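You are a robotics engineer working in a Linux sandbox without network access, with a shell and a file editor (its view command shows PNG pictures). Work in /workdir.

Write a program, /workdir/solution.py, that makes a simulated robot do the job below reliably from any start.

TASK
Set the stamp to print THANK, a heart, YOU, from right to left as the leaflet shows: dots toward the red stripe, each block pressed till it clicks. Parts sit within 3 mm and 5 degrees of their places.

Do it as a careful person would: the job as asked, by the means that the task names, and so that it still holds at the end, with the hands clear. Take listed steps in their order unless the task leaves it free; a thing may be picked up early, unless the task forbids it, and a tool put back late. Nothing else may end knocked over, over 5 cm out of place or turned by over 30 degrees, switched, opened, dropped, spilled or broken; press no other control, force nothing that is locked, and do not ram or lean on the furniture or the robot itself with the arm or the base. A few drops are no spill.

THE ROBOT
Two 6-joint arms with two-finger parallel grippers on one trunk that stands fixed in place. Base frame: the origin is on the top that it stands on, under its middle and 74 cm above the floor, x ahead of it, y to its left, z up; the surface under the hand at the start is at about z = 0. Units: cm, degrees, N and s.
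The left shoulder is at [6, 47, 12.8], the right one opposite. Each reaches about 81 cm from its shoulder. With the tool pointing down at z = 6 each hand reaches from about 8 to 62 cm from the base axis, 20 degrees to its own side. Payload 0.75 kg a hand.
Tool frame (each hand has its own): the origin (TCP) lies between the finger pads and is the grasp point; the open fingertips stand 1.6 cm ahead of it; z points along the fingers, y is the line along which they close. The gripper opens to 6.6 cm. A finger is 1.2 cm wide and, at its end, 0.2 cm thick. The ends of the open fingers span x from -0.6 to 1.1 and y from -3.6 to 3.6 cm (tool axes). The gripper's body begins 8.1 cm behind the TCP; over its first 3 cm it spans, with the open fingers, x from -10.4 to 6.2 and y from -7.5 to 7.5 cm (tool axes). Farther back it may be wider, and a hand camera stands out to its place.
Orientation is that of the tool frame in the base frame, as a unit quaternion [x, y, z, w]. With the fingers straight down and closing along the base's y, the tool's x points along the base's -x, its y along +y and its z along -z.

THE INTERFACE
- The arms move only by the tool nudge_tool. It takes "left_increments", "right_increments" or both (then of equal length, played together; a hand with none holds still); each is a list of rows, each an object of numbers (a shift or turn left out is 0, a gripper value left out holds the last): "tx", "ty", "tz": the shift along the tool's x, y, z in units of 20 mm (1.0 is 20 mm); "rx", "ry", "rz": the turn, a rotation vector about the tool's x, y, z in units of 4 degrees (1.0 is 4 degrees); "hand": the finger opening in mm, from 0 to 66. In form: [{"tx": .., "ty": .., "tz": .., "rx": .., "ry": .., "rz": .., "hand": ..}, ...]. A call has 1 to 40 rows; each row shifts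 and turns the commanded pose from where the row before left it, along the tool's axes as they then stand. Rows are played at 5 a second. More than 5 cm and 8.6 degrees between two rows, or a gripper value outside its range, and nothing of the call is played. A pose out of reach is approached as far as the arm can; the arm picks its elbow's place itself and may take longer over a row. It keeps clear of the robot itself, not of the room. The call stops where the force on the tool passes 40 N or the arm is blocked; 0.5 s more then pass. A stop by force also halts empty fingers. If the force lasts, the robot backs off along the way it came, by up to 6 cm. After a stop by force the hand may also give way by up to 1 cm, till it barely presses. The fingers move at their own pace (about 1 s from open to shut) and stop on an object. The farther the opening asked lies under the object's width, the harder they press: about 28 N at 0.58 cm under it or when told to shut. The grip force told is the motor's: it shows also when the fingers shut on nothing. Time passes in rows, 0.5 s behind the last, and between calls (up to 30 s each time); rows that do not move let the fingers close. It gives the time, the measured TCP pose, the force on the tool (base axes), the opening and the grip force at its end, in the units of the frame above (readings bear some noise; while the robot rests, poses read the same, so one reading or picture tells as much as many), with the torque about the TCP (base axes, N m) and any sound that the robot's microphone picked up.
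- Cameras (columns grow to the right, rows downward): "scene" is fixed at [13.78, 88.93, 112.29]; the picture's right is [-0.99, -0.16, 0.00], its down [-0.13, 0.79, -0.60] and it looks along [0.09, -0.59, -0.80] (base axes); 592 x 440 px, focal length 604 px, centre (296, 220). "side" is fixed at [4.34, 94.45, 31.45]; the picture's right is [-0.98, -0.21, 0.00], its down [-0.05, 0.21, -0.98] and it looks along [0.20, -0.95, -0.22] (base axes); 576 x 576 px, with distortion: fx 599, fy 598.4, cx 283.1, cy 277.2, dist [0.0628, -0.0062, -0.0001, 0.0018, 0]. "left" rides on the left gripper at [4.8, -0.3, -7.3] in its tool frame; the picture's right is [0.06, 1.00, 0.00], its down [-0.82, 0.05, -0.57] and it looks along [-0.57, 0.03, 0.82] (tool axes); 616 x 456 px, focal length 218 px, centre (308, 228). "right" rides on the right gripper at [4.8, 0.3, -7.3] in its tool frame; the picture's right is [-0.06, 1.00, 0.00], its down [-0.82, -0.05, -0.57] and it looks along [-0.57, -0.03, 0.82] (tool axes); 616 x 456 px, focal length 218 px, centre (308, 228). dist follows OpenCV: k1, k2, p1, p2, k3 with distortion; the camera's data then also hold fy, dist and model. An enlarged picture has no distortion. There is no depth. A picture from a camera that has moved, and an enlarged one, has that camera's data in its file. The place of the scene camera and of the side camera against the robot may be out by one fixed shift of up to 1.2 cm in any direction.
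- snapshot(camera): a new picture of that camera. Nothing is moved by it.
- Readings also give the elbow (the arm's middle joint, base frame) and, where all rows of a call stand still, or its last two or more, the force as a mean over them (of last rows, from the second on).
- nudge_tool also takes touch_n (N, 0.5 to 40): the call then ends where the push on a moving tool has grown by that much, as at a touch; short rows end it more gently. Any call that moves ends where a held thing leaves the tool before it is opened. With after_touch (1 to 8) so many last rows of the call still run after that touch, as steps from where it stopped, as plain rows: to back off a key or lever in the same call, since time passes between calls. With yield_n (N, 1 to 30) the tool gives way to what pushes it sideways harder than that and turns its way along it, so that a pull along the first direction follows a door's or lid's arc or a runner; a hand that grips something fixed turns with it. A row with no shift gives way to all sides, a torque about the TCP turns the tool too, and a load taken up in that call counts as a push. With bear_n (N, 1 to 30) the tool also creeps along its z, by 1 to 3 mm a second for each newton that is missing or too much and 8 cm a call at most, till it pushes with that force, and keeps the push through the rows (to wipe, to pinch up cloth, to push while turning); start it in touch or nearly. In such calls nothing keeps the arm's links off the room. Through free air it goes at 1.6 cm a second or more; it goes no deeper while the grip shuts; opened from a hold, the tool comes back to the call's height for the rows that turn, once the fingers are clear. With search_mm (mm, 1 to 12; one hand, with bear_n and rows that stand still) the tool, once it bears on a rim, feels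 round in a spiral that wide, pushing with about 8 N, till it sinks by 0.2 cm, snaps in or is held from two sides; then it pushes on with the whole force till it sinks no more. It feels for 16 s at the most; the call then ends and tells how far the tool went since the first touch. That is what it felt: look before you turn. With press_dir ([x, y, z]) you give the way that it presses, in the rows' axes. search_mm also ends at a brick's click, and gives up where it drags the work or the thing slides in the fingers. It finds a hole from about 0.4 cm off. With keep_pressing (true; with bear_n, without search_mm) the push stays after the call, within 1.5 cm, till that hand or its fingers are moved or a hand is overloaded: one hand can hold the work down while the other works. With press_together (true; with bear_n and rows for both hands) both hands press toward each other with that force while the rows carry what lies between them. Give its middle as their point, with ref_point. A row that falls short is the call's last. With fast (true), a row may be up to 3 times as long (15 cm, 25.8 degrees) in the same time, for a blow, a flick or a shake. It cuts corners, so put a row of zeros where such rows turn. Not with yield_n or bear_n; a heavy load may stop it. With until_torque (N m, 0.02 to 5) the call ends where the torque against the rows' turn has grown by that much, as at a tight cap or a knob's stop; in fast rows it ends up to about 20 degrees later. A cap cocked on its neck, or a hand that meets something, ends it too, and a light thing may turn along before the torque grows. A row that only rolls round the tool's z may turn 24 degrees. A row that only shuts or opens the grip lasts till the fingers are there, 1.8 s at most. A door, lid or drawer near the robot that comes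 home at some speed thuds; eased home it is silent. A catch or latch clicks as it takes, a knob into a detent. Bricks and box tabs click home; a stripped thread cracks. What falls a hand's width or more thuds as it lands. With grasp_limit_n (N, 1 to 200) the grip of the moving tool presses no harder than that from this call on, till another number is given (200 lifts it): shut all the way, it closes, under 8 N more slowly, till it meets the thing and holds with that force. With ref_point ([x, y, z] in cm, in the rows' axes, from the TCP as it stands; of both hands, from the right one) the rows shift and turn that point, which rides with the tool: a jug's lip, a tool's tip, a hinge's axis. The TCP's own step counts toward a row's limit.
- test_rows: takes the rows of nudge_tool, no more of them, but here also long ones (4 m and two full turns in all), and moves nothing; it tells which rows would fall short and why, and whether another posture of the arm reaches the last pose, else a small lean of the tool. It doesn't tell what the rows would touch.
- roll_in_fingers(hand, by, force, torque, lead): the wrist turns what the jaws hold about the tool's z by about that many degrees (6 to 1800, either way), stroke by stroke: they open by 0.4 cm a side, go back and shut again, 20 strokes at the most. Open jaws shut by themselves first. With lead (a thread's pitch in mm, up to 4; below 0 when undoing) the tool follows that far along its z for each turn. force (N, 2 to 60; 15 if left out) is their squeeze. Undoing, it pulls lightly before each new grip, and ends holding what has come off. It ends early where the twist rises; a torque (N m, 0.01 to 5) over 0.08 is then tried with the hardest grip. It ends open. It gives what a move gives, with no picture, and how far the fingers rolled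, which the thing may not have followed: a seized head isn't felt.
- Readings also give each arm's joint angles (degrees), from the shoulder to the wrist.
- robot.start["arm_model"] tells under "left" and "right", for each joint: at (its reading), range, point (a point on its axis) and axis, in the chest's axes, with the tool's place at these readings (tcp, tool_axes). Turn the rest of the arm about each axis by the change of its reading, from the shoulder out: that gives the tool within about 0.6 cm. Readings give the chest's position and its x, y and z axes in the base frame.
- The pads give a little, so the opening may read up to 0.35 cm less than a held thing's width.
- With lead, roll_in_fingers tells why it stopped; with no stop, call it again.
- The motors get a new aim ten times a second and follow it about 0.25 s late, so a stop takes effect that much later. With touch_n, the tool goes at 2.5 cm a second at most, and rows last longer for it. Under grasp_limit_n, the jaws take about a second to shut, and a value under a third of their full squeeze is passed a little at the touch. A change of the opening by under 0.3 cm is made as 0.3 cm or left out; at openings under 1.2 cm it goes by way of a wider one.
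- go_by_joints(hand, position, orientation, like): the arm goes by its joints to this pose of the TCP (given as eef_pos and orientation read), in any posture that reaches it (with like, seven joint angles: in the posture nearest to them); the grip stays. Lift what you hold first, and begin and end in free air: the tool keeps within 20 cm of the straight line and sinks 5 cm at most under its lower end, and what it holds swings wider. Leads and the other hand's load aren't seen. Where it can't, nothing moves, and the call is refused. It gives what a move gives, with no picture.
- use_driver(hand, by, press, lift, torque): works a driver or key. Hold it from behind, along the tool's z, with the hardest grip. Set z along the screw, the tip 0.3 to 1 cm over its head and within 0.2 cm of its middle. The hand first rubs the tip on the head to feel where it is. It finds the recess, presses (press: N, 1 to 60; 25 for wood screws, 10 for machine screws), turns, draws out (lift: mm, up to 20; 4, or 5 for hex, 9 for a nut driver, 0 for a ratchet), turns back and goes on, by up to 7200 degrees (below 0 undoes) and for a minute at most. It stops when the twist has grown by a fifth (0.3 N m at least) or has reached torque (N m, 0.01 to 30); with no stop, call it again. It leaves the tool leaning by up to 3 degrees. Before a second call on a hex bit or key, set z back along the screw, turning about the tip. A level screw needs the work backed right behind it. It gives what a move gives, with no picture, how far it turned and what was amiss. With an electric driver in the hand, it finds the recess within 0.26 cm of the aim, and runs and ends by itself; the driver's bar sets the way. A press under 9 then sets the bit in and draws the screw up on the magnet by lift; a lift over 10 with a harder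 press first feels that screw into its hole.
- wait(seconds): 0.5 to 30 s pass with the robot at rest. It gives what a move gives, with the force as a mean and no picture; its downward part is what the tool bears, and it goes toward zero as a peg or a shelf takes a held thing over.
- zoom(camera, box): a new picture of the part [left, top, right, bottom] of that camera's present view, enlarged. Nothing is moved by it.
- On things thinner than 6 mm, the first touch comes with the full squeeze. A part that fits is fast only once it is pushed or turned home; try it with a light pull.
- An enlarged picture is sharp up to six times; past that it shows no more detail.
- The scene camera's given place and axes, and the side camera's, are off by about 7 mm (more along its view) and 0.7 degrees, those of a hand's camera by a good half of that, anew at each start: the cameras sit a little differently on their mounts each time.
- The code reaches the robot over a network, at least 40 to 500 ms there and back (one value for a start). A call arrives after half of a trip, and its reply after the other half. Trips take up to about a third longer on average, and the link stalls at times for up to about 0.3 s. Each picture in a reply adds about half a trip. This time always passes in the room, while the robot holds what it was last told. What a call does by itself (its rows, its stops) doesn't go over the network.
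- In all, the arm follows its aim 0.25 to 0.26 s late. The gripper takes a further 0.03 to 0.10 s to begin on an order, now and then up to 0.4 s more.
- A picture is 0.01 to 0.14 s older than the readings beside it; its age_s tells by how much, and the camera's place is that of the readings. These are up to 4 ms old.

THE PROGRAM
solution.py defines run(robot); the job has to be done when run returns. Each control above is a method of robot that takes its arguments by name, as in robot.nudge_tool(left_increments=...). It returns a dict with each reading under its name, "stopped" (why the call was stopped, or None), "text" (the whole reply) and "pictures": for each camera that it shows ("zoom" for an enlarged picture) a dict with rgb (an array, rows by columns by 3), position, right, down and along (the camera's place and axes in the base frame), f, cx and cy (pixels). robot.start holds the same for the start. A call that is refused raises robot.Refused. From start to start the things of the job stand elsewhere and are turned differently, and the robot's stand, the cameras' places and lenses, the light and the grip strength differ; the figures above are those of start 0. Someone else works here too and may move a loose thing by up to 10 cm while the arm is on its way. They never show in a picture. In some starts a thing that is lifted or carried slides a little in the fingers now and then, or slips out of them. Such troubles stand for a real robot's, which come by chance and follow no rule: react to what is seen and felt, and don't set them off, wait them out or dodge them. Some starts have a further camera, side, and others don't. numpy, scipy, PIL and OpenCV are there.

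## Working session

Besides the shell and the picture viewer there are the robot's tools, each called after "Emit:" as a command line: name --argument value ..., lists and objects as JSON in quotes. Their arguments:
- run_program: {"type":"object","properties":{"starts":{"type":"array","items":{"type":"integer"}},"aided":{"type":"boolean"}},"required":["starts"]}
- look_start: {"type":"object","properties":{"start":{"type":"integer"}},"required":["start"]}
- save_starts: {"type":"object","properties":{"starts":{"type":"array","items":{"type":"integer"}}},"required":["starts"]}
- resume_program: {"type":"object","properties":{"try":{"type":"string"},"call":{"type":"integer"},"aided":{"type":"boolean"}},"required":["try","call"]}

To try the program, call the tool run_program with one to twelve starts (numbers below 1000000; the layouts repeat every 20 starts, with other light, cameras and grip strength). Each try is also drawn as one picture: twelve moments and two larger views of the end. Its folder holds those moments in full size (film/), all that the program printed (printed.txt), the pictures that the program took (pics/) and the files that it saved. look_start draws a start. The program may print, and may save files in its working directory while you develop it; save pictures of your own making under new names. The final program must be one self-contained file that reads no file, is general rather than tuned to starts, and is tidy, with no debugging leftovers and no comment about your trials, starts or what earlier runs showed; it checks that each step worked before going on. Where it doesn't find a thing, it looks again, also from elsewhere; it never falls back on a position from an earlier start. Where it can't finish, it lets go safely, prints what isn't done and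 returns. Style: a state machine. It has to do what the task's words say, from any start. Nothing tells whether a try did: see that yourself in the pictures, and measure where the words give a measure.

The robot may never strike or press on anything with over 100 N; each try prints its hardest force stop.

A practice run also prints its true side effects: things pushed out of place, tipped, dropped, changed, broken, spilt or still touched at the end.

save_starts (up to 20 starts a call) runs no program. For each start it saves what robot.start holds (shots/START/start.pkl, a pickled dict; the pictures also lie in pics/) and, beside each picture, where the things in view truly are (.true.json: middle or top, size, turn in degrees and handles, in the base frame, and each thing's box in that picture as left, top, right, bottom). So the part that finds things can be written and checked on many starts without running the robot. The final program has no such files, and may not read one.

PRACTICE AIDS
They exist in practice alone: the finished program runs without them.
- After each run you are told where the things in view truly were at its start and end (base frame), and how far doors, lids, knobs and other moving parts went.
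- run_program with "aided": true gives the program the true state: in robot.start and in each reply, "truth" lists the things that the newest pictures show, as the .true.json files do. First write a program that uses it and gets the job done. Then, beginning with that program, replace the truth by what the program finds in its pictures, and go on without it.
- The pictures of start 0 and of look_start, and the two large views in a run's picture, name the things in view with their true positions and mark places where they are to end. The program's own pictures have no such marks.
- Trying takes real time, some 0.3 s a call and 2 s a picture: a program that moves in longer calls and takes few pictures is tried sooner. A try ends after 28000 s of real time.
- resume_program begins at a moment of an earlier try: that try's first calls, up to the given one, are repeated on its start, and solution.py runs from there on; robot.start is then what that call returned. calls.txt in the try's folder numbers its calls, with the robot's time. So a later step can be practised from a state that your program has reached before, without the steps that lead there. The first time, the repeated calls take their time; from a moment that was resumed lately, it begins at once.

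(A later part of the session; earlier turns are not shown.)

```bash
cd /workdir && cat src/20_blocks.py
```

```text
# ---------------------------------------------------------------- finding blocks

ROUNDING = 0.08
CORNERS = np.array(list(product((-1, 1), repeat=3)))
FACES = np.vstack([np.eye(3), -np.eye(3)])
SEAMS = np.array([(a, b) for a, b in combinations(FACES, 2) if a @ b == 0])  # each edge, by its two faces
SEAM_POINTS = BLOCK * (SEAMS.sum(1)[:, None] + np.cross(SEAMS[:, 0], SEAMS[:, 1])[:, None] * [[-0.6], [0], [0.6]])
FACE_POINTS = BLOCK * np.array([[face + 0.75 * (a * np.roll(face, 1) + b * np.roll(face, 2))
                                 for a, b in product((-1, 1), repeat=2)] for face in FACES])
STANCES = (np.eye(3), turn(np.pi / 2 * Y), turn(np.pi / 2 * X))


def block_outline(eye, reach):
    edges = []
    for a, b in SEAMS:
        along, middle = np.cross(a, b), (a + b) * (BLOCK - ROUNDING)
        facing = sorted(unit(eye - face * BLOCK) @ face for face in (a, b))
        if facing[1] > 0 and not 0 < facing[0] < 0.15:
            out = unit(a + b if facing[0] > 0 else np.cross(along, eye - middle))
            out *= np.sign(out @ (a + b))
            middle, half = middle + ROUNDING * out, along * (BLOCK - 0.15)
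            edges.append(Edge(middle - half, middle + half, out, ANY_CHANGE))
    return edges


def edge_field(rgb, free):
    """The sharp edges of a picture, faint or strong alike, as vectors at twice their normal's angle."""
    logs = np.log(blurred(rgb, 0.7) + 12)
    layers = np.dstack([logs.mean(2), 1.2 * (logs[..., 0] - logs[..., 2])])
    field = ((np.gradient(layers, axis=1) + 1j * np.gradient(layers, axis=0)) ** 2).sum(2)
    size = np.sqrt(np.abs(field))
    ridge = np.maximum(size - blurred(size, 2), 0)
    field *= ridge / (0.7 * cv2.dilate(ridge, np.ones((3, 3))) + 0.3 * ridge + 0.006) / (size ** 2 + 1e-9)
    return np.dstack([field.real, field.imag]) * cv2.erode(free.astype(np.uint8), np.ones((5, 5)))[..., None]


def beige(rgb, brown):
    red, green, blue = np.moveaxis(blurred(rgb, 0.7) + 3, 2, 0)
    return (red > 1.02 * blue) & (red < 0.93 * brown * green) & (green > 0.98 * blue) & (red > 0.22 * np.percentile(red, 98))


class Patch(View):
    """The part of a view round a point, seen straight on and made ready to score block poses."""

    def __init__(self, view, at, span, scale=12):
        along, distance, count = unit(at - view.eye), norm(at - view.eye), int(span * scale)
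        right = unit(np.cross(view.pose[:3, 1], along))
        axes = np.column_stack([right, np.cross(along, right), along])
        pixels = view.project(at + (np.indices((count, count)).T - (count - 1) / 2) / scale @ axes[:, :2].T)
        rgb = view.sample(pixels, blurred(view.rgb, 0.4 * view.f / distance / scale))
        super().__init__({"rgb": rgb, "f": scale * distance, "cx": count / 2, "cy": count / 2}, pose(axes, view.eye))
        self.free = view.shows(pixels).astype(np.uint8)
        field, colour = edge_field(rgb, self.free), blurred(beige(rgb, view.brown) | (self.free == 0), 1)
        self.coarse, self.fine = (np.dstack([blurred(field, sigma) * (0.6 + sigma), colour, self.free]).astype(np.float32)
                                  for sigma in (2, 0.8))

    def scores(self, maps, axes, middles):
        """How well a block in each of these poses would explain the edges and colours."""
        facing = np.einsum("ni,nij->nj", self.eye - middles, axes) @ FACES.T - np.tile(BLOCK, 2)
        facing = np.maximum(facing / norm(self.eye - middles)[:, None], 0)
        sides = facing[:, (SEAMS @ FACES.T).argmax(2)]
        points = np.vstack([SEAM_POINTS.reshape(-1, 3), FACE_POINTS.reshape(-1, 3)])
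        pixels = self.project(points @ axes.transpose(0, 2, 1) + middles[:, None])
        values = self.sample(pixels, maps)
        seams, faces = values[:, :36].reshape(-1, 12, 3, 4).mean(2), values[:, 36:].reshape(-1, 6, 4, 4).mean(2)
        runs = (pixels[:, 2:36:3] - pixels[:, :36:3]) @ np.array([1, 1j]) + 1e-6
        matches = -((seams[..., 0] - 1j * seams[..., 1]) * (runs / np.abs(runs)) ** 2).real
        weights = np.abs(runs) * np.where(sides.min(2) > 0, np.minimum(3 * sides.min(2), 0.7), sides.max(2) > 0)
        edges = (weights * matches).sum(1) / (weights * (0.3 + 0.7 * seams[..., 3])).sum(1)
        return edges * (facing * faces[..., 2]).sum(1) / facing.sum(1)

    def climb(self, axes, middles, depth_step, tilt_cost):
        """The best (score, pose) that random steps from the best of these poses lead to."""
        rng, scores = np.random.default_rng(0), self.scores(self.coarse, axes, middles)
        for spread in (1, 1, 1, 0.8, 0.6, 0.45, 0.3, 0.2):
            order = np.argsort(-scores)[:int(3 + 12 * spread)]
            picks = np.r_[order, rng.choice(order, 300)]
            moves = rng.normal(size=(len(picks), 6)) * spread * (np.arange(len(picks)) >= len(order))[:, None]
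            axes = Rotation.from_rotvec(moves[:, :3] * (4, 4, 6) * DEG).as_matrix() @ axes[picks]
            middles = middles[picks] + moves[:, 3:] * (0.12, 0.12, depth_step) @ self.pose[:3, :3].T
            scores = self.scores(self.coarse if spread > 0.7 else self.fine, axes, middles) * (1 - tilt_cost * tilt_of(axes))
        return scores.max(), pose(axes[scores.argmax()], middles[scores.argmax()])


def tilt_of(frame):
    """How far a block is from resting flat on one of its faces."""
    return np.arccos(np.minimum(np.abs(frame[..., 2, :3]).max(-1), 1))


def half_height(frame):
    return np.abs(frame[2, :3]) @ BLOCK


def guess_blocks(view, near, radius, floor, leans=(0 * Z,)):
    """Likely poses of a block within the radius of a point, as (score, pose), the best first.

    floor(points) tells the height that a block would rest on; leans are the tilts to start from.
    """
    patch, steps = Patch(view, near, 2 * radius + 7), np.arange(-radius, radius + 0.01, 0.33)
    spots = near + np.array([(x, y, 0) for x, y in product(steps, steps) if np.hypot(x, y) <= radius])
    guesses = []
    for stance, lean in product(STANCES, leans):
        around = np.mean([floor(spots + 2 * norm(lean) * way) for way in (X, -X, Y, -Y)], 0)
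        spots[:, 2] = half_height(stance) + around + 0.4 * norm(lean)
        turned = np.array([turn(lean) @ turn(yaw * Z) @ stance for yaw in np.arange(0, 180, 12) * DEG])
        guesses.append(patch.climb(np.repeat(turned, len(spots), 0), np.tile(spots, (len(turned), 1)), 0.0, 0.3))
    return sorted(guesses, key=lambda guess: -guess[0])


def fit_block(view, guess, boxes=(), trust=(6 * DEG, 6 * DEG, 0.3), slack=0.15):
    scale = view.f / norm(guess[:3, 3] - view.eye)
    reaches = [max(2, round(share * slack * scale)) for share in (1, 0.6, 0.4, 0.3)]
    return fit_edges(view, guess, block_outline, reaches, 0.08, boxes, trust)


def squared(frame, axis):
    """The pose turned so that the nearest of its axes lies along this one."""
    nearest = frame[:3, np.abs(axis @ frame[:3, :3]).argmax()]
    lean = np.cross(nearest * np.sign(nearest @ axis), axis)
    return pose(turn(unit(lean) * np.arcsin(norm(lean))) @ frame[:3, :3], frame[:3, 3])


def rested(view, fit, boxes):
    """A fitted pose laid flat, if it is nearly so and the picture agrees."""
    if tilt_of(fit.pose) > 11 * DEG:
        return fit.pose
    flat = fit_block(view, squared(fit.pose, Z), boxes, trust=(0.3 * DEG, 6 * DEG, 0.3))
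    return squared(flat.pose, Z) if flat.share > fit.share - 0.2 or tilt_of(fit.pose) < 5 * DEG else fit.pose


def locate_block(view, near, floor, boxes, expected=(), radius=1.7):
    """The exact pose of the resting block that a close picture shows near a point, or None."""
    guesses = guess_blocks(view, near, radius, floor, [18 * DEG * axis for axis in (0 * Z, X, -X, Y, -Y)])[:6]
    for frame in expected:
        score, frame = Patch(view, near, 10).climb(frame[None, :3, :3], frame[None, :3, 3], 0.1, 0.3)
        guesses.append((score + 0.05, frame))
    best, best_merit = None, 0.0
    for score, guess in guesses:
        fit = fit_block(view, guess, boxes)
        merit = fit.share + score - 0.3 * tilt_of(fit.pose) - 0.2 * gap(fit.pose, guess)[0]
        if score > 0.35 and fit.share > 0.62 and fit.count > 70 and merit > best_merit:
            best, best_merit = fit, merit
    return None if best is None else rested(view, best, boxes)


def track_block(view, guess, boxes):
    """The exact pose of a resting block that is near the guessed one, or None."""
    rng = np.random.default_rng(0)
    axes = Rotation.from_rotvec(rng.normal(size=(3000, 3)) * 7 * DEG).as_matrix() @ guess[:3, :3]
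    score, frame = Patch(view, guess[:3, 3], 9).climb(axes, guess[:3, 3] + rng.normal(size=(3000, 3)) * 0.3, 0.12, 0.0)
    fits = [fit_block(view, start, boxes, slack=0.12) for start in (guess, frame, pose(guess[:3, :3], frame[:3, 3]))]
    fit = max(fits, key=lambda fit: fit.share + fit.count / 500 - gap(fit.pose, guess)[1])
    return rested(view, fit, boxes) if score > 0.35 and fit.share > 0.62 and fit.count > 60 else None


def overflow(view, frame):
    """The share of a band round a block's outline that still has the block's colour."""
    masks = []
    for grow in (-0.15, 0.04, 0.2):
        outline = cv2.convexHull(view.project(carry(frame, CORNERS * (BLOCK + grow))).astype(np.int32))
        masks.append(cv2.fillConvexPoly(np.zeros(view.free.shape, np.uint8), outline, 1))
    if not masks[0].any():
        return 1.0
    own = np.median(view.rgb[masks[0] > 0][::20], axis=0)
    band = np.log((view.rgb[masks[2] > masks[1]] + 5) / (own + 5))
    return ((np.ptp(band, axis=1) < 0.1) & (np.abs(band[:, 0]) < 0.35)).sum() / (len(band) + 1)


def find_held(view, tool, held, boxes):
    """The pose, in the tool's axes, of a block that may have slid or turned between the fingers, or None."""
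    def best(starts):
        fits = (fit_block(view, start, boxes, slack=0.1) for start in starts)
        return max(((fit.share + min(fit.count, 200) / 500 - 1.5 * overflow(view, fit.pose)
                     - 0.3 * gap(fit.pose, tool @ held)[1], fit) for fit in fits), key=lambda pair: pair[0])

    def far_starts():
        patch = Patch(view, carry(tool, held[:3, 3]), 8, scale=20)
        middles = carry(tool, held[:3, 3] + list(product(np.arange(-1.2, 1.21, 0.06), [0], np.arange(-1.5, 1.21, 0.1))))
        for angle in np.arange(-60, 61, 6) * DEG:
            axes = tool[:3, :3] @ turn(angle * Y) @ held[:3, :3]
            middle = middles[patch.scores(patch.fine, np.tile(axes, (len(middles), 1, 1)), middles).argmax()]
            yield from (pose(axes, middle + nearer * unit(view.eye - middle)) for nearer in (0, 0.15, 0.3))

    view.free[:] = 1  # the fingers hide nothing that lies between them
    held = shift(y=-held[1, 3]) @ squared(held, Y)
    merit, fit = best(tool @ shift(x, 0, z) @ held for x, z in product((0, -0.08, 0.08), (0, -0.13, 0.13, 0.26, 0.4, 0.55)))
    if merit < 1.05:
        far_merit, far_fit = best(far_starts())
        fit = far_fit if far_merit > merit + 0.05 else fit
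    found = inverse(tool) @ fit.pose
    dbg('      held fit', fit.share, fit.count, merit)
    return found if fit.share > 0.62 and fit.count > 80 and abs(found[1, 3]) < 0.3 else None


def like(frame, model):
    """The same block pose, with its axes named as nearly as possible like the model's."""
    flips = [np.diag([*signs, 1.0]) for signs in ((1, 1, 1), (1, -1, -1), (-1, 1, -1), (-1, -1, 1))]
    return min((frame @ flip for flip in flips), key=lambda option: gap(option, model)[1])


def find_board(views, holder, step=0.25):
    """The blue board round the holder as a box (pose, half sizes), from all the views together."""
    flat = step * (np.indices((560, 360)).T - (280, 180))
    points = carry(holder, np.dstack([flat, np.full(flat.shape[:2], BOARD_TOP - HOLDER_TOP)]))
    votes = np.zeros(flat.shape[:2])
    for view in views:
        pixels = view.project(points)
        red, _, blue = np.moveaxis(view.sample(pixels, blurred(view.rgb, 1)), 2, 0)
        steep = view.shows(pixels) * np.maximum(unit(view.eye - points)[..., 2] - 0.4, 0)
        votes += steep * np.where(blue > 1.1 * red + 6, 1.0, np.where(red > 60, -1.0, 0.0))
    blue = cv2.morphologyEx((votes > 0).astype(np.uint8), cv2.MORPH_OPEN, np.ones((9, 9)))
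    _, labels, stats, _ = cv2.connectedComponentsWithStats(blue)
    if len(stats) < 2 or stats[1:, 4].max() * step ** 2 < 500:
        return None
    cells = flat[labels == 1 + stats[1:, 4].argmax()].astype(np.float32)
    angle = ((cv2.minAreaRect(cells)[2] + 45) % 90 - 45) * DEG
    low, high = np.percentile(cells @ turn(angle * Z)[:2, :2], (2, 98), axis=0)
    middle = holder @ pose(turn(angle * Z)) @ shift(*(low + high) / 2, BOARD_TOP / 2 - HOLDER_TOP)
    return middle, np.r_[(high - low) / 2 / 0.96, BOARD_TOP / 2]


def spot_blocks(view, region, floor, step=0.12):
    """The rough poses of the blocks in a wide picture, as (score, pose); region(points) tells where to look."""
    spread = int(1.1 * view.eye[2] / step)
    points = np.dstack([step * (np.indices((2 * spread,) * 2).T - spread) + view.eye[:2], np.full((2 * spread,) * 2, 2.0)])
    pixels = view.project(points)
    rgb = view.sample(pixels, blurred(view.rgb, 0.4 * view.f / view.eye[2] * step))
    field = edge_field(rgb, view.shows(pixels)) * cv2.dilate(beige(rgb, view.brown).astype(np.uint8), np.ones((5, 5)))[..., None]
    corners = blurred(norm(field), 1.2 / step) - norm(blurred(field, 1.2 / step))
    peaks = np.argwhere((corners == cv2.dilate(corners, np.ones((13, 13)))) & (corners > 0.035))
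    seeds = points[tuple(peaks.T)]
    seeds = seeds[region(seeds) & view.shows(view.project(seeds))]
    guesses = [guess_blocks(view, seed, 1.7, floor)[0] for seed in seeds]
    found = []
    for score, frame in sorted(guesses, key=lambda guess: -guess[0]):
        if score > 0.36 and all(gap(frame, other)[0] > 1.9 for _, other in found):
            found.append((score, frame))
    return found


# ---------------------------------------------------------------- reading letters

# The raised strokes, mirrored as type is, on a grid from -1 to 1 each way.
STROKES = {
    "T": [[(-1, 1), (1, 1)], [(0, 1), (0, -1)]],
    "H": [[(-1, -1), (-1, 1)], [(1, -1), (1, 1)], [(-1, 0), (1, 0)]],
    "A": [[(-1, -1), (0, 1), (1, -1)], [(-0.6, -0.35), (0.6, -0.35)]],
    "N": [[(1, -1), (1, 1), (-1, -1), (-1, 1)]],
    "K": [[(1, -1), (1, 1)], [(-1, 1), (1, -0.15)], [(0.4, 0.2), (-1, -1)]],
    "heart": [[(0, -0.9), (-1.1, 0.2), (-1, 0.7), (-0.55, 0.85), (0, 0.6), (0.55, 0.85), (1, 0.7), (1.1, 0.2), (0, -0.9)]],
    "Y": [[(-1, 1), (0, 0), (1, 1)], [(0, 0), (0, -1)]],
    "O": [[(np.cos(angle), np.sin(angle)) for angle in np.arange(13) * 30 * DEG]],
    "U": [[(-1, 1), (-1, -0.45), (-0.65, -0.9), (0, -1.03), (0.65, -0.9), (1, -0.45), (1, 1)]],
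    "E": [[(-1, 1), (1, 1), (1, -1), (-1, -1)], [(-0.55, 0), (1, 0)]],
    "L": [[(1, 1), (1, -1), (-1, -1)]],
    "V": [[(-1, 1), (0, -1), (1, 1)]],
}
DOT = np.array([0, -0.88, BLOCK[2] + 0.03])
FACE_STEP, FACE_MIDDLE = 0.03, np.array([28, 38])


def letter_picture(letter, eye):
    """Where a raised letter hides its block's end from an eye, which is given in the block's axes."""
    picture = np.zeros(2 * FACE_MIDDLE[::-1] + 1, np.uint8)
    for stroke, height in product(STROKES[letter], np.linspace(0, RELIEF, 6)):
        points = np.array(stroke) * (0.53, 0.61) + (0, 0.26) - height * eye[:2] / (eye[2] - BLOCK[2])
        line = [np.round(8 * (points / FACE_STEP + FACE_MIDDLE)).astype(np.int32)]
        cv2.polylines(picture, line, False, 1, 6, shift=3)
        if letter == "heart":
            cv2.fillPoly(picture, line, 1, shift=3)
    return blurred(picture, 1)


def face_picture(view, frame):
    """The colours of a block's +z end, against its own light parts, and the share of it in view."""
    flat = FACE_STEP * (np.indices(2 * FACE_MIDDLE + 1).T - FACE_MIDDLE)
    pixels = view.project(carry(frame, np.dstack([flat, np.full(flat.shape[:2], BLOCK[2])])))
    rgb = blurred(view.sample(pixels), 0.8) + 3
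    return rgb / np.percentile(rgb[4:-4, 4:-4], 80, axis=(0, 1)), view.shows(pixels).mean()


Reading = namedtuple("Reading", "pose letter")


def read_block(view, frame):
    """What a picture tells of a block: its pose with z out of the letter's end, and the letter.

    The letter is None if only the blank end shows or the strokes are unclear. If the picture
    tells nothing of either end, None is returned.
    """
    if carry(inverse(frame), view.eye)[2] < 0:
        frame = frame @ pose(turn(np.pi * X))
    if unit(carry(inverse(frame), view.eye) - BLOCK[2] * Z)[2] < 0.25:
        return None
    colours, share = face_picture(view, frame)
    inner = colours[5:-5, 5:-5]
    red = blurred(inner[..., 0] > 1.6 * inner[..., 1], 4)
    if share < 0.9:
        return None
    if red.max() < 0.3:
        blank = (inner[..., 0] < 0.55).mean() < 0.03
        return Reading(frame @ pose(turn(np.pi * X)), None) if blank else None
    if red.argmax() > red.size / 2:
        frame, colours = frame @ pose(turn(np.pi * Z)), colours[::-1, ::-1]
    dark = np.clip((0.8 - colours[12:-3, 3:-3, 0]) / 0.3, 0, 1)
    eye = carry(inverse(frame), view.eye)
    matches = sorted((cv2.matchTemplate(letter_picture(letter, eye)[9:], dark.astype(np.float32), cv2.TM_CCOEFF_NORMED).max(), letter)
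                     for letter in STROKES)
    (second, _), (best, letter) = matches[-2:]
    return Reading(frame, letter if best > 0.75 and 1 - second > 1.8 * (1 - best) else None)
```

```bash
cd /workdir && cat src/30_arm.py
```

```text
# ---------------------------------------------------------------- the arms' geometry

SHOULDERS = {"left": np.array([6.0, 47.0, 12.8]), "right": np.array([6.0, -47.0, 12.8])}
UPPER_ARM, FOREARM, HAND, ELBOW_BEND = 30.59, 30.0, 19.97, 11.23 * DEG
# The joints: waist, shoulder, elbow, forearm roll, wrist pitch, tool roll.
LOWEST = np.array([-150, -95, 16, -110, 18, -168]) * DEG
HIGHEST = np.array([150, 62, 168, 110, 120, 168]) * DEG
STICTION = np.array([0.2, 0.55, 0.35, 0.1, 0.12, 0.3]) * DEG  # how far each trails its aim
WIDE_OPEN = 6.6


def elbow_and_wrist(side, joints):
    out = heading(joints[0])
    upper, fore = joints[1] + ELBOW_BEND, joints[1] + joints[2]
    elbow = SHOULDERS[side] + UPPER_ARM * (np.sin(upper) * out + np.cos(upper) * Z)
    return elbow, elbow + FOREARM * (np.sin(fore) * out + np.cos(fore) * Z)


def forearm_axes(waist, slope):
    return turn(waist * Z) @ turn(-slope * Y)


def tool_pose(side, joints):
    axes = forearm_axes(joints[0], np.pi / 2 - joints[1] - joints[2])
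    z, y, x = (axes @ turn(joints[3] * X) @ turn(joints[4] * Y) @ turn(joints[5] * X)).T
    return pose(np.column_stack([-x, y, z]), elbow_and_wrist(side, joints)[1] + HAND * z)


def joints_for(side, tool):
    """The elbow-up posture for a tool pose; beyond the reach, the stretched arm."""
    wrist = tool[:3, 3] - HAND * tool[:3, 2] - SHOULDERS[side]
    waist, rise = np.arctan2(wrist[1], wrist[0]), np.arctan2(wrist[2], norm(wrist[:2]))
    span = np.clip(norm(wrist), 1, UPPER_ARM + FOREARM - 1e-6)
    upper = rise + np.arccos((UPPER_ARM ** 2 + span ** 2 - FOREARM ** 2) / (2 * UPPER_ARM * span))
    fore = rise - np.arccos((FOREARM ** 2 + span ** 2 - UPPER_ARM ** 2) / (2 * FOREARM * span))
    _, y, z = tool[:3, :3].T @ forearm_axes(waist, fore)
    twist, pitch = np.arctan2(z[1], -z[2]), np.arccos(np.clip(z[0], -1, 1))
    y = y @ turn(twist * X) @ turn(pitch * Y)
    shoulder = np.pi / 2 - upper - ELBOW_BEND
    return np.array([waist, shoulder, np.pi / 2 - shoulder - fore, twist, pitch, np.arctan2(y[2], y[1])])


def joint_room(joints):
    """How far the tightest joint is from the end of its useful range."""
    return min((joints - LOWEST).min(), (HIGHEST - joints).min())


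def pointing_down(at, yaw, lean=(0, 0, 0)):
    """A tool pose with the camera's side toward yaw, leaned by the rotation vector."""
    return pose(turn(lean) @ np.column_stack([heading(yaw), heading(yaw - np.pi / 2), -Z]), at)


GRIPPER_BALLS = np.array(
    [(x, y, z, 1.5) for x, y, z in product((-1.2, 1.2), np.linspace(-6, 6, 7), (-7.5, -10))]
    + [(x, y, z, 1.7) for (x, z), y in product(((-8.8, -11.1), (-6.5, -11.5), (-4, -11.5)), (-0.9, 0.9))]
    + [(5.3, 0, -7.9, 1.1), (3.5, 0, -8.3, 0.7), (0, 0, -14, 3.3), (0, 0, -17, 3.3), (0, 0, -20, 3.3)])


def hand_balls(width):
    """Balls (x, y, z, radius) in the tool's axes that stand for the hand at this opening."""
    balls = []
    for side, back in product((-1, 1), (0, 0.7, 1.4, 2.2, 3.2, 4.4, 5.8, 7)):
        xs = np.linspace(min(-0.6, -0.3 - 0.38 * min(back, 6)), 0.9 + 0.25 * back + 0.3 * (back > 4), 3 + 2 * (back > 2))
        ys = (width / 2 + 0.05 * back, width / 2 + 0.2 + 0.43 * back)
        balls += [(x, side * y, 1.6 - back, 0.06 * back) for x, y in product(xs, ys)]
    return np.vstack([balls, GRIPPER_BALLS])


def block_balls(frame):
    corners = carry(frame, np.array(list(product((-1, 0, 1), repeat=3))) * BLOCK)
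    return np.column_stack([corners, np.zeros(len(corners))])


def drum_distance(points, middle, radius, height):
    beyond = np.column_stack([norm(points[:, :2] - middle[:2]) - radius, points[:, 2] - height])
    return norm(np.maximum(beyond, 0)) + np.minimum(beyond.max(1), 0)


class Obstacles:
    """The table, the robot's fixed parts, the given boxes, and what lies beyond the board."""

    def __init__(self, boxes=(), board=None):
        self.boxes = list(boxes)
        self.board = board

    def floor(self, points):
        if self.board is None:
            return points[:, 2] - BOARD_TOP
        frame, half = self.board
        return np.minimum(points[:, 2], box_distance(points, frame, half + 0.8 * (X + Y)))

    def things(self, points):
        distances = [box_distance(points, *box) for box in self.boxes]
        distances += [drum_distance(points, np.zeros(2), 5.1, 5), rod_distance(points, 6 * Z, 8 * Z, 4.4),
                      rod_distance(points, 9 * Z, (-22, 0, 55), 2.6)]
        for shoulder in SHOULDERS.values():
            distances += [drum_distance(points, shoulder, 11, 1.2), drum_distance(points, shoulder, 6.6, 9),
                          drum_distance(points, shoulder, 5.5, 17), drum_distance(points, shoulder - 12 * X, 7, 5)]
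        if self.board is not None:
            local = carry(inverse(self.board[0]), points)
            distances.append(0.94 * (self.board[1][1] + 1.5 + 0.36 * local[:, 2] - local[:, 1]))  # the leaflet
        return np.min(distances, axis=0)

    def side_room(self, side, points):
        """How far the points are from where a wall may stand beside the table."""
        outward = np.sign(SHOULDERS[side][1])
        limit = abs(SHOULDERS[side][1]) + 11
        if self.board is not None:
            limit = max(limit, outward * self.board[0][1, 3] + self.board[1][0] + 28)
        return limit - outward * points[..., 1]

    def room(self, side, tool, balls, joints=None):
        """How clear the hand is of the floor, and how clear hand and arm are of all else."""
        elbow, wrist = elbow_and_wrist(side, joints_for(side, tool) if joints is None else joints)
        points, radii = carry(tool, balls[:, :3]), balls[:, 3]
        own_arm = np.minimum(rod_distance(points, SHOULDERS[side], elbow, 3.5),
                             np.where(radii < 3, rod_distance(points, elbow, wrist, 2.8), np.inf))
        things = self.things(np.vstack([points, np.linspace(elbow, wrist, 7)]))
        hand = np.minimum(np.minimum(things[:-7], own_arm), self.side_room(side, points)) - radii
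        arm = min(things[-7:].min() - 3.5, self.side_room(side, elbow) - 5.5)
        return (self.floor(points) - radii).min(), min(hand.min(), arm)


def sweep(side, start, goal, pace, spin=7 * DEG):
    """Tool poses from start to goal: round the shoulder, with the wrist's joints turning evenly."""
    ends = [joints_for(side, tool) for tool in (start, goal)]
    a, b = (tool[:3, 3] - SHOULDERS[side] for tool in (start, goal))
    bearing = np.arctan2(a[1], a[0])
    swing = wrap(np.arctan2(b[1], b[0]) - bearing)
    length = max(norm(b - a), abs(swing) * max(norm(a[:2]), norm(b[:2])))
    change = ends[1] - ends[0]
    angle = abs(change[0] - change[5]) + abs(change[3]) + abs(change[1] + change[2] + change[4])
    count = int(max(length / pace, angle / spin)) + 1
    poses = []
    for share in np.arange(1, count + 1) / count:
        radius = norm(a[:2]) + share * (norm(b[:2]) - norm(a[:2]))
        at = SHOULDERS[side] + radius * heading(bearing + share * swing) + (a[2] + share * (b[2] - a[2])) * Z
        poses.append(pose(tool_pose(side, ends[0] + share * change)[:3, :3], at))
    return poses[:-1] + [goal]


def straight(start, goal, pace, spin=6 * DEG):
    """Tool poses on the straight line from start to goal."""
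    twist, step = turn_of(goal @ inverse(start)), goal[:3, 3] - start[:3, 3]
    count = int(max(norm(step) / pace, norm(twist) / spin) - 1e-6) + 1
    return [pose(turn(share * twist) @ start[:3, :3], start[:3, 3] + share * step)
            for share in np.arange(1, count + 1) / count]


# ---------------------------------------------------------------- driving an arm

class Setback(Exception):
    """A step went wrong; the job recovers and tries anew."""


class Arm:
    """One arm. Poses given to it and told by it are true ones: its calibration is applied here."""

    def __init__(self, robot, side):
        self.robot, self.side = robot, side
        self.offsets = np.zeros(6)
        self.lag = np.zeros(6)  # aim minus reading, the stiction aside
        self.ways = np.zeros(6)  # the way in which each joint moved last
        self.held = None  # the pose of a held block in the tool's axes
        self.barred = []  # tool poses that the arm found no way to
        self.clicked = False
        self.brown = 1.7
        self.take_readings(robot.start)
        self.aim = self.reading
        picture = robot.snapshot(camera=side)["pictures"][side]
        self.nominal_mount = self.mount = inverse(self.reading) @ camera_pose(picture)
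        self.lens = View(picture, self.mount)
        self.mount_doubt = 1.0

    def take_readings(self, reply):
        axes = Rotation.from_quat(reply[self.side + "_orientation"]).as_matrix()
        self.reading = pose(axes, reply[self.side + "_eef_pos"])
        self.width = reply[self.side + "_gripper_width"]
        self.force = np.array(reply[self.side + "_contact_force"])
        self.listen(reply)

    def listen(self, reply):
        self.clicked |= any(sound in str(reply.get("heard")) for sound in ("snap", "click"))

    @property
    def motors(self):
        return joints_for(self.side, self.reading)

    @property
    def joints(self):
        return self.motors + self.offsets

    @property
    def tool(self):
        return tool_pose(self.side, self.joints)

    def balls(self, width=None):
        hand = hand_balls(self.width if width is None else width)
        return hand if self.held is None else np.vstack([hand, block_balls(self.held)])

    def reaches(self, tool, margin=0.0):
        return joint_room(joints_for(self.side, tool) - self.offsets) > margin

    def rows_to(self, aims):
        """The rows that lead the aim through these poses, and the pose after each row."""
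        rows, poses = [], [self.aim]
        for aim in aims:
            for target in straight(poses[-1], aim, 4.5, 8.2 * DEG):
                step = inverse(poses[-1]) @ target
                values = np.r_[step[:3, 3] / 2, turn_of(step) / (4 * DEG)]
                rows.append(dict(zip(("tx", "ty", "tz", "rx", "ry", "rz"), values.tolist())))
                poses.append(target)
        return rows, poses[1:]

    def play(self, aims, width=None, **options):
        """Leads the aim through these poses, as the readings count them. Returns the last reply."""
        rows, poses = self.rows_to(aims)
        if width is not None:
            rows[0]["hand"] = 10 * width
        for first in range(0, len(rows), 40):
            reply = self.robot.nudge_tool(**{self.side + "_increments": rows[first:first + 40]}, **options)
            self.take_readings(reply)
            if reply["stopped"]:
                self.aim, self.ways = self.reading, np.zeros(6)
                break
            self.aim = poses[first:first + 40][-1]
        return reply

    def aims_for(self, tools):
        """Aims that lead each joint by its lag and stiction, and the ways in which the joints end."""
        aims, last, ways = [], self.motors, self.ways
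        for tool in tools:
            motors = joints_for(self.side, tool) - self.offsets
            moved = np.abs(motors - last) > 0.03 * DEG
            ways, last = np.where(moved, np.sign(motors - last), ways), np.where(moved, motors, last)
            aims.append(tool_pose(self.side, motors + self.lag + ways * STICTION))
        return aims, ways

    def follow(self, tools, width=None, learn=1.0, **options):
        """Moves through these tool poses, and learns by this share how far the joints lag behind their aim."""
        aims, self.ways = self.aims_for(tools)
        reply = self.play(aims + aims[-1:], width, **options)
        if reply["stopped"]:
            raise Setback(f"the {self.side} arm was stopped: {reply['stopped']}")
        self.lag = self.lag + learn * (joints_for(self.side, self.aim) - self.motors - self.ways * STICTION - self.lag)

    def relax(self):
        """Takes the push off whatever the hand bears on, without moving it."""
        self.ways = np.zeros(6)
        self.play([tool_pose(self.side, self.motors + self.lag)])

    def rise(self, height):
        tools = [tool for tool in straight(self.tool, shift(z=height) @ self.tool, 0.7) if self.reaches(tool, -5 * DEG)]
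        if tools:
            self.follow(tools)

    def creep(self, goal, pace):
        """Goes to the goal in short steps, each corrected by the one before, or till it touches something.

        Tells how far from the goal it has ended.
        """
        for tool in straight(self.tool, goal, pace) + [goal]:
            self.follow([tool], learn=0.5)
            dbg('      creep', 10 * (inverse(tool) @ self.tool)[:3, 3], self.force)
            if self.force[2] > 11 or norm(self.force) > 30:
                self.relax()
                break
            if gap(self.tool, goal)[0] < 0.15:
                break
        return gap(self.tool, goal)[0]

    def route(self, goal, obstacles, width=None):
        """Tool poses that lead to the goal clear of the obstacles, or None."""
        start, balls = self.tool, self.balls(max(self.width, width or 0))
        ends = [min(obstacles.room(self.side, tool, balls)) for tool in (start, goal)]
        for lift, upright in product((0, 3, 6, 10, 15), (False, True)):
            stops = [shift(z=lift) @ start, shift(z=lift) @ goal]
            if upright:
                middle = (joints_for(self.side, stops[0]) + joints_for(self.side, stops[1])) / 2
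                radius = np.clip(norm((stops[0] + stops[1])[:2, 3] / 2 - SHOULDERS[self.side][:2]), 28, 42)
                at = SHOULDERS[self.side] * (1, 1, 0) + radius * heading(middle[0]) + max(start[2, 3], goal[2, 3]) * Z
                stops.insert(1, pointing_down(at + lift * Z, middle[0] - middle[5] + np.pi))
            tools = straight(start, stops[0], 2.0) if lift else []
            for a, b in zip(stops, stops[1:]):
                tools += sweep(self.side, a, b, 2.5)
            tools += straight(stops[-1], goal, 1.5) if lift else []
            if self.passes(tools, obstacles, balls, (start, goal), ends):
                return tools
        return None

    def passes(self, tools, obstacles, balls, ends, end_rooms):
        last = self.joints
        slack = min(0, joint_room(self.motors)) - 3 * DEG
        for tool in tools:
            joints = joints_for(self.side, tool)
            if joint_room(joints - self.offsets) < slack or np.abs(joints - last).max() > 30 * DEG:
                return False
            needed = min(2.2, *(room - 0.15 + 0.15 * gap(tool, end)[0] for end, room in zip(ends, end_rooms)))
            if min(obstacles.room(self.side, tool, balls, joints)) < needed:
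                return False
            last = joints
        return True

    def allows(self, tools):
        """Whether the robot finds these tool poses within reach and clear of itself."""
        aims = self.aims_for(tools)[0]
        rows = self.rows_to(aims[:-1:1 + len(aims) // 22] + aims[-1:])[0]
        if len(rows) > 40:
            rows = self.rows_to(aims[:-1:4] + aims[-1:])[0][:40]
        return "fall short" not in self.robot.test_rows(**{self.side + "_increments": rows})["text"]

    def travel(self, goal, obstacles, width=None, onward=()):
        """Goes to the goal if there is a clear way to it and on through the onward poses; tells whether it did."""
        tools = self.route(goal, obstacles, width)
        if tools is not None:
            tools[-1:] = straight(([self.tool] + tools)[-2], goal, 1.0, 3 * DEG)
        if tools is None or not self.allows(tools + list(onward)):
            self.barred += list(onward)
            return False
        self.follow(tools, width)
        return True

    def grip(self, width, **options):
        return self.play([self.aim], width, **options)

    def look(self, at=None, span=None):
        """A picture of the hand's camera; with a point, enlarged to about this span (cm) round it."""
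        if at is None:
            reply = self.robot.snapshot(camera=self.side)
        else:
            self.lens.pose = self.tool @ self.mount
            depth = max((at - self.lens.eye) @ self.lens.pose[:3, 2], 1)
            half = self.lens.size / 2 * np.clip(span * self.lens.f / depth / self.lens.size[1], 1 / 6, 1)
            middle = np.clip(self.lens.project(at) + 0.5, half, self.lens.size - half)
            reply = self.robot.zoom(camera=self.side, box=np.r_[middle - half, middle + half].tolist())
        picture = reply["pictures"][self.side if at is None else "zoom"]
        self.listen(reply)
        self.reading = camera_pose(picture) @ inverse(self.nominal_mount)
        view = View(picture, self.tool @ self.mount, self.brown)
        if self.mount_doubt:
            cover_fingers(view, self.tool, self.width, self.mount_doubt)
        if self.held is not None and at is None:
            view.cover(carry(self.tool @ self.held, CORNERS * (BLOCK + 0.3)))
        return view

    def calibrate_mount(self):
        """Finds where the camera sits on the hand from the open fingers; tells whether it did."""
        self.mount, self.mount_doubt = self.nominal_mount, 0.0
        for span, reaches in ((None, (30, 20, 12, 6, 3)), (8, (8, 5, 3, 2))):
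            view = self.look(span and carry(self.tool, (-0.45, 0, 0.7)), span)
            fit = fit_edges(view, self.tool, finger_outline(self.width), reaches, 0.08, trust=(0.3 * DEG, 0.3 * DEG, 1.0))
            self.mount = inverse(fit.pose) @ view.pose
        found = fit.share > 0.7 and gap(self.mount, self.nominal_mount)[0] < 2
        self.mount, self.mount_doubt = (self.mount, 0.06) if found else (self.nominal_mount, 1.0)
        return found


def calibration_poses(arm, holder, obstacles):
    """Tool poses that show the holder to an arm's camera with its joints in many postures."""
    toward = holder[:3, 3] - SHOULDERS[arm.side]
    bearing = np.arctan2(toward[1], toward[0])
    for distance, yaw, lean_way, lean, short in ((18, 40, 0, 0, -2), (24, 90, 0, 0, 4), (20, 130, 90, 30, 0), (17, 180, 0, 20, 3),
                                                 (30, 180, 0, 20, 0), (20, 230, -90, 30, 0), (17, 270, 0, 0, 3), (24, 320, 0, 0, -2)):
        tool = pointing_down(0, bearing + yaw * DEG, turn((bearing + lean_way * DEG) * Z) @ (-lean * DEG * Y))
        for shorter in (0, 3, 6):
            eye = holder[:3, 3] - (short + shorter) * heading(bearing) - distance * tool[:3, :3] @ (-0.27, 0, 0.96)
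            tool[:3, 3] = eye - tool[:3, :3] @ arm.mount[:3, 3]
            if arm.reaches(tool) and min(obstacles.room(arm.side, tool, arm.balls())) > 3:
                yield tool
                break


Sighting = namedtuple("Sighting", "arm motors in_camera root")


def sighting(arm, view, fit):
    """A fit of the holder, kept in the camera's axes with the square root of its weight."""
    axes = np.kron(np.eye(2), view.pose[:3, :3])
    spread = np.linalg.inv(axes.T @ fit.weight @ axes + 1e-3 * np.eye(6))
    spread += np.diag(np.repeat([0.25 * DEG, 0.06], 3) ** 2)
    return Sighting(arm, arm.motors, inverse(view.pose) @ fit.pose, np.linalg.cholesky(np.linalg.inv(spread)).T)


def calibrate_joints(arms, sightings, holder):
    """Sets the joint offsets with which all sightings agree on a level holder, and returns that."""
    expected = np.array([1.5, 1.5, 1.5, 4, 2, 3]) * DEG

    def placed(values):
        return pose(turn(values[2] * Z), (values[0], values[1], HOLDER_TOP))

    def errors(values):
        offsets = dict(zip(arms, values[3:].reshape(-1, 6)))
        rows = [own / expected for own in offsets.values()]
        for arm, motors, seen, root in sightings:
            predicted = inverse(tool_pose(arm.side, motors + offsets[arm]) @ arm.mount) @ placed(values)
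            rows.append(root @ np.r_[turn_of(predicted @ inverse(seen)), predicted[:3, 3] - seen[:3, 3]])
        return np.concatenate(rows)

    first = np.r_[holder[:2, 3], np.arctan2(holder[1, 0], holder[0, 0]), np.ravel([arm.offsets for arm in arms])]
    values = least_squares(errors, first, loss="soft_l1", f_scale=2, x_scale="jac").x
    for arm, offsets in zip(arms, values[3:].reshape(-1, 6)):
        arm.offsets = offsets
    return placed(values)
```

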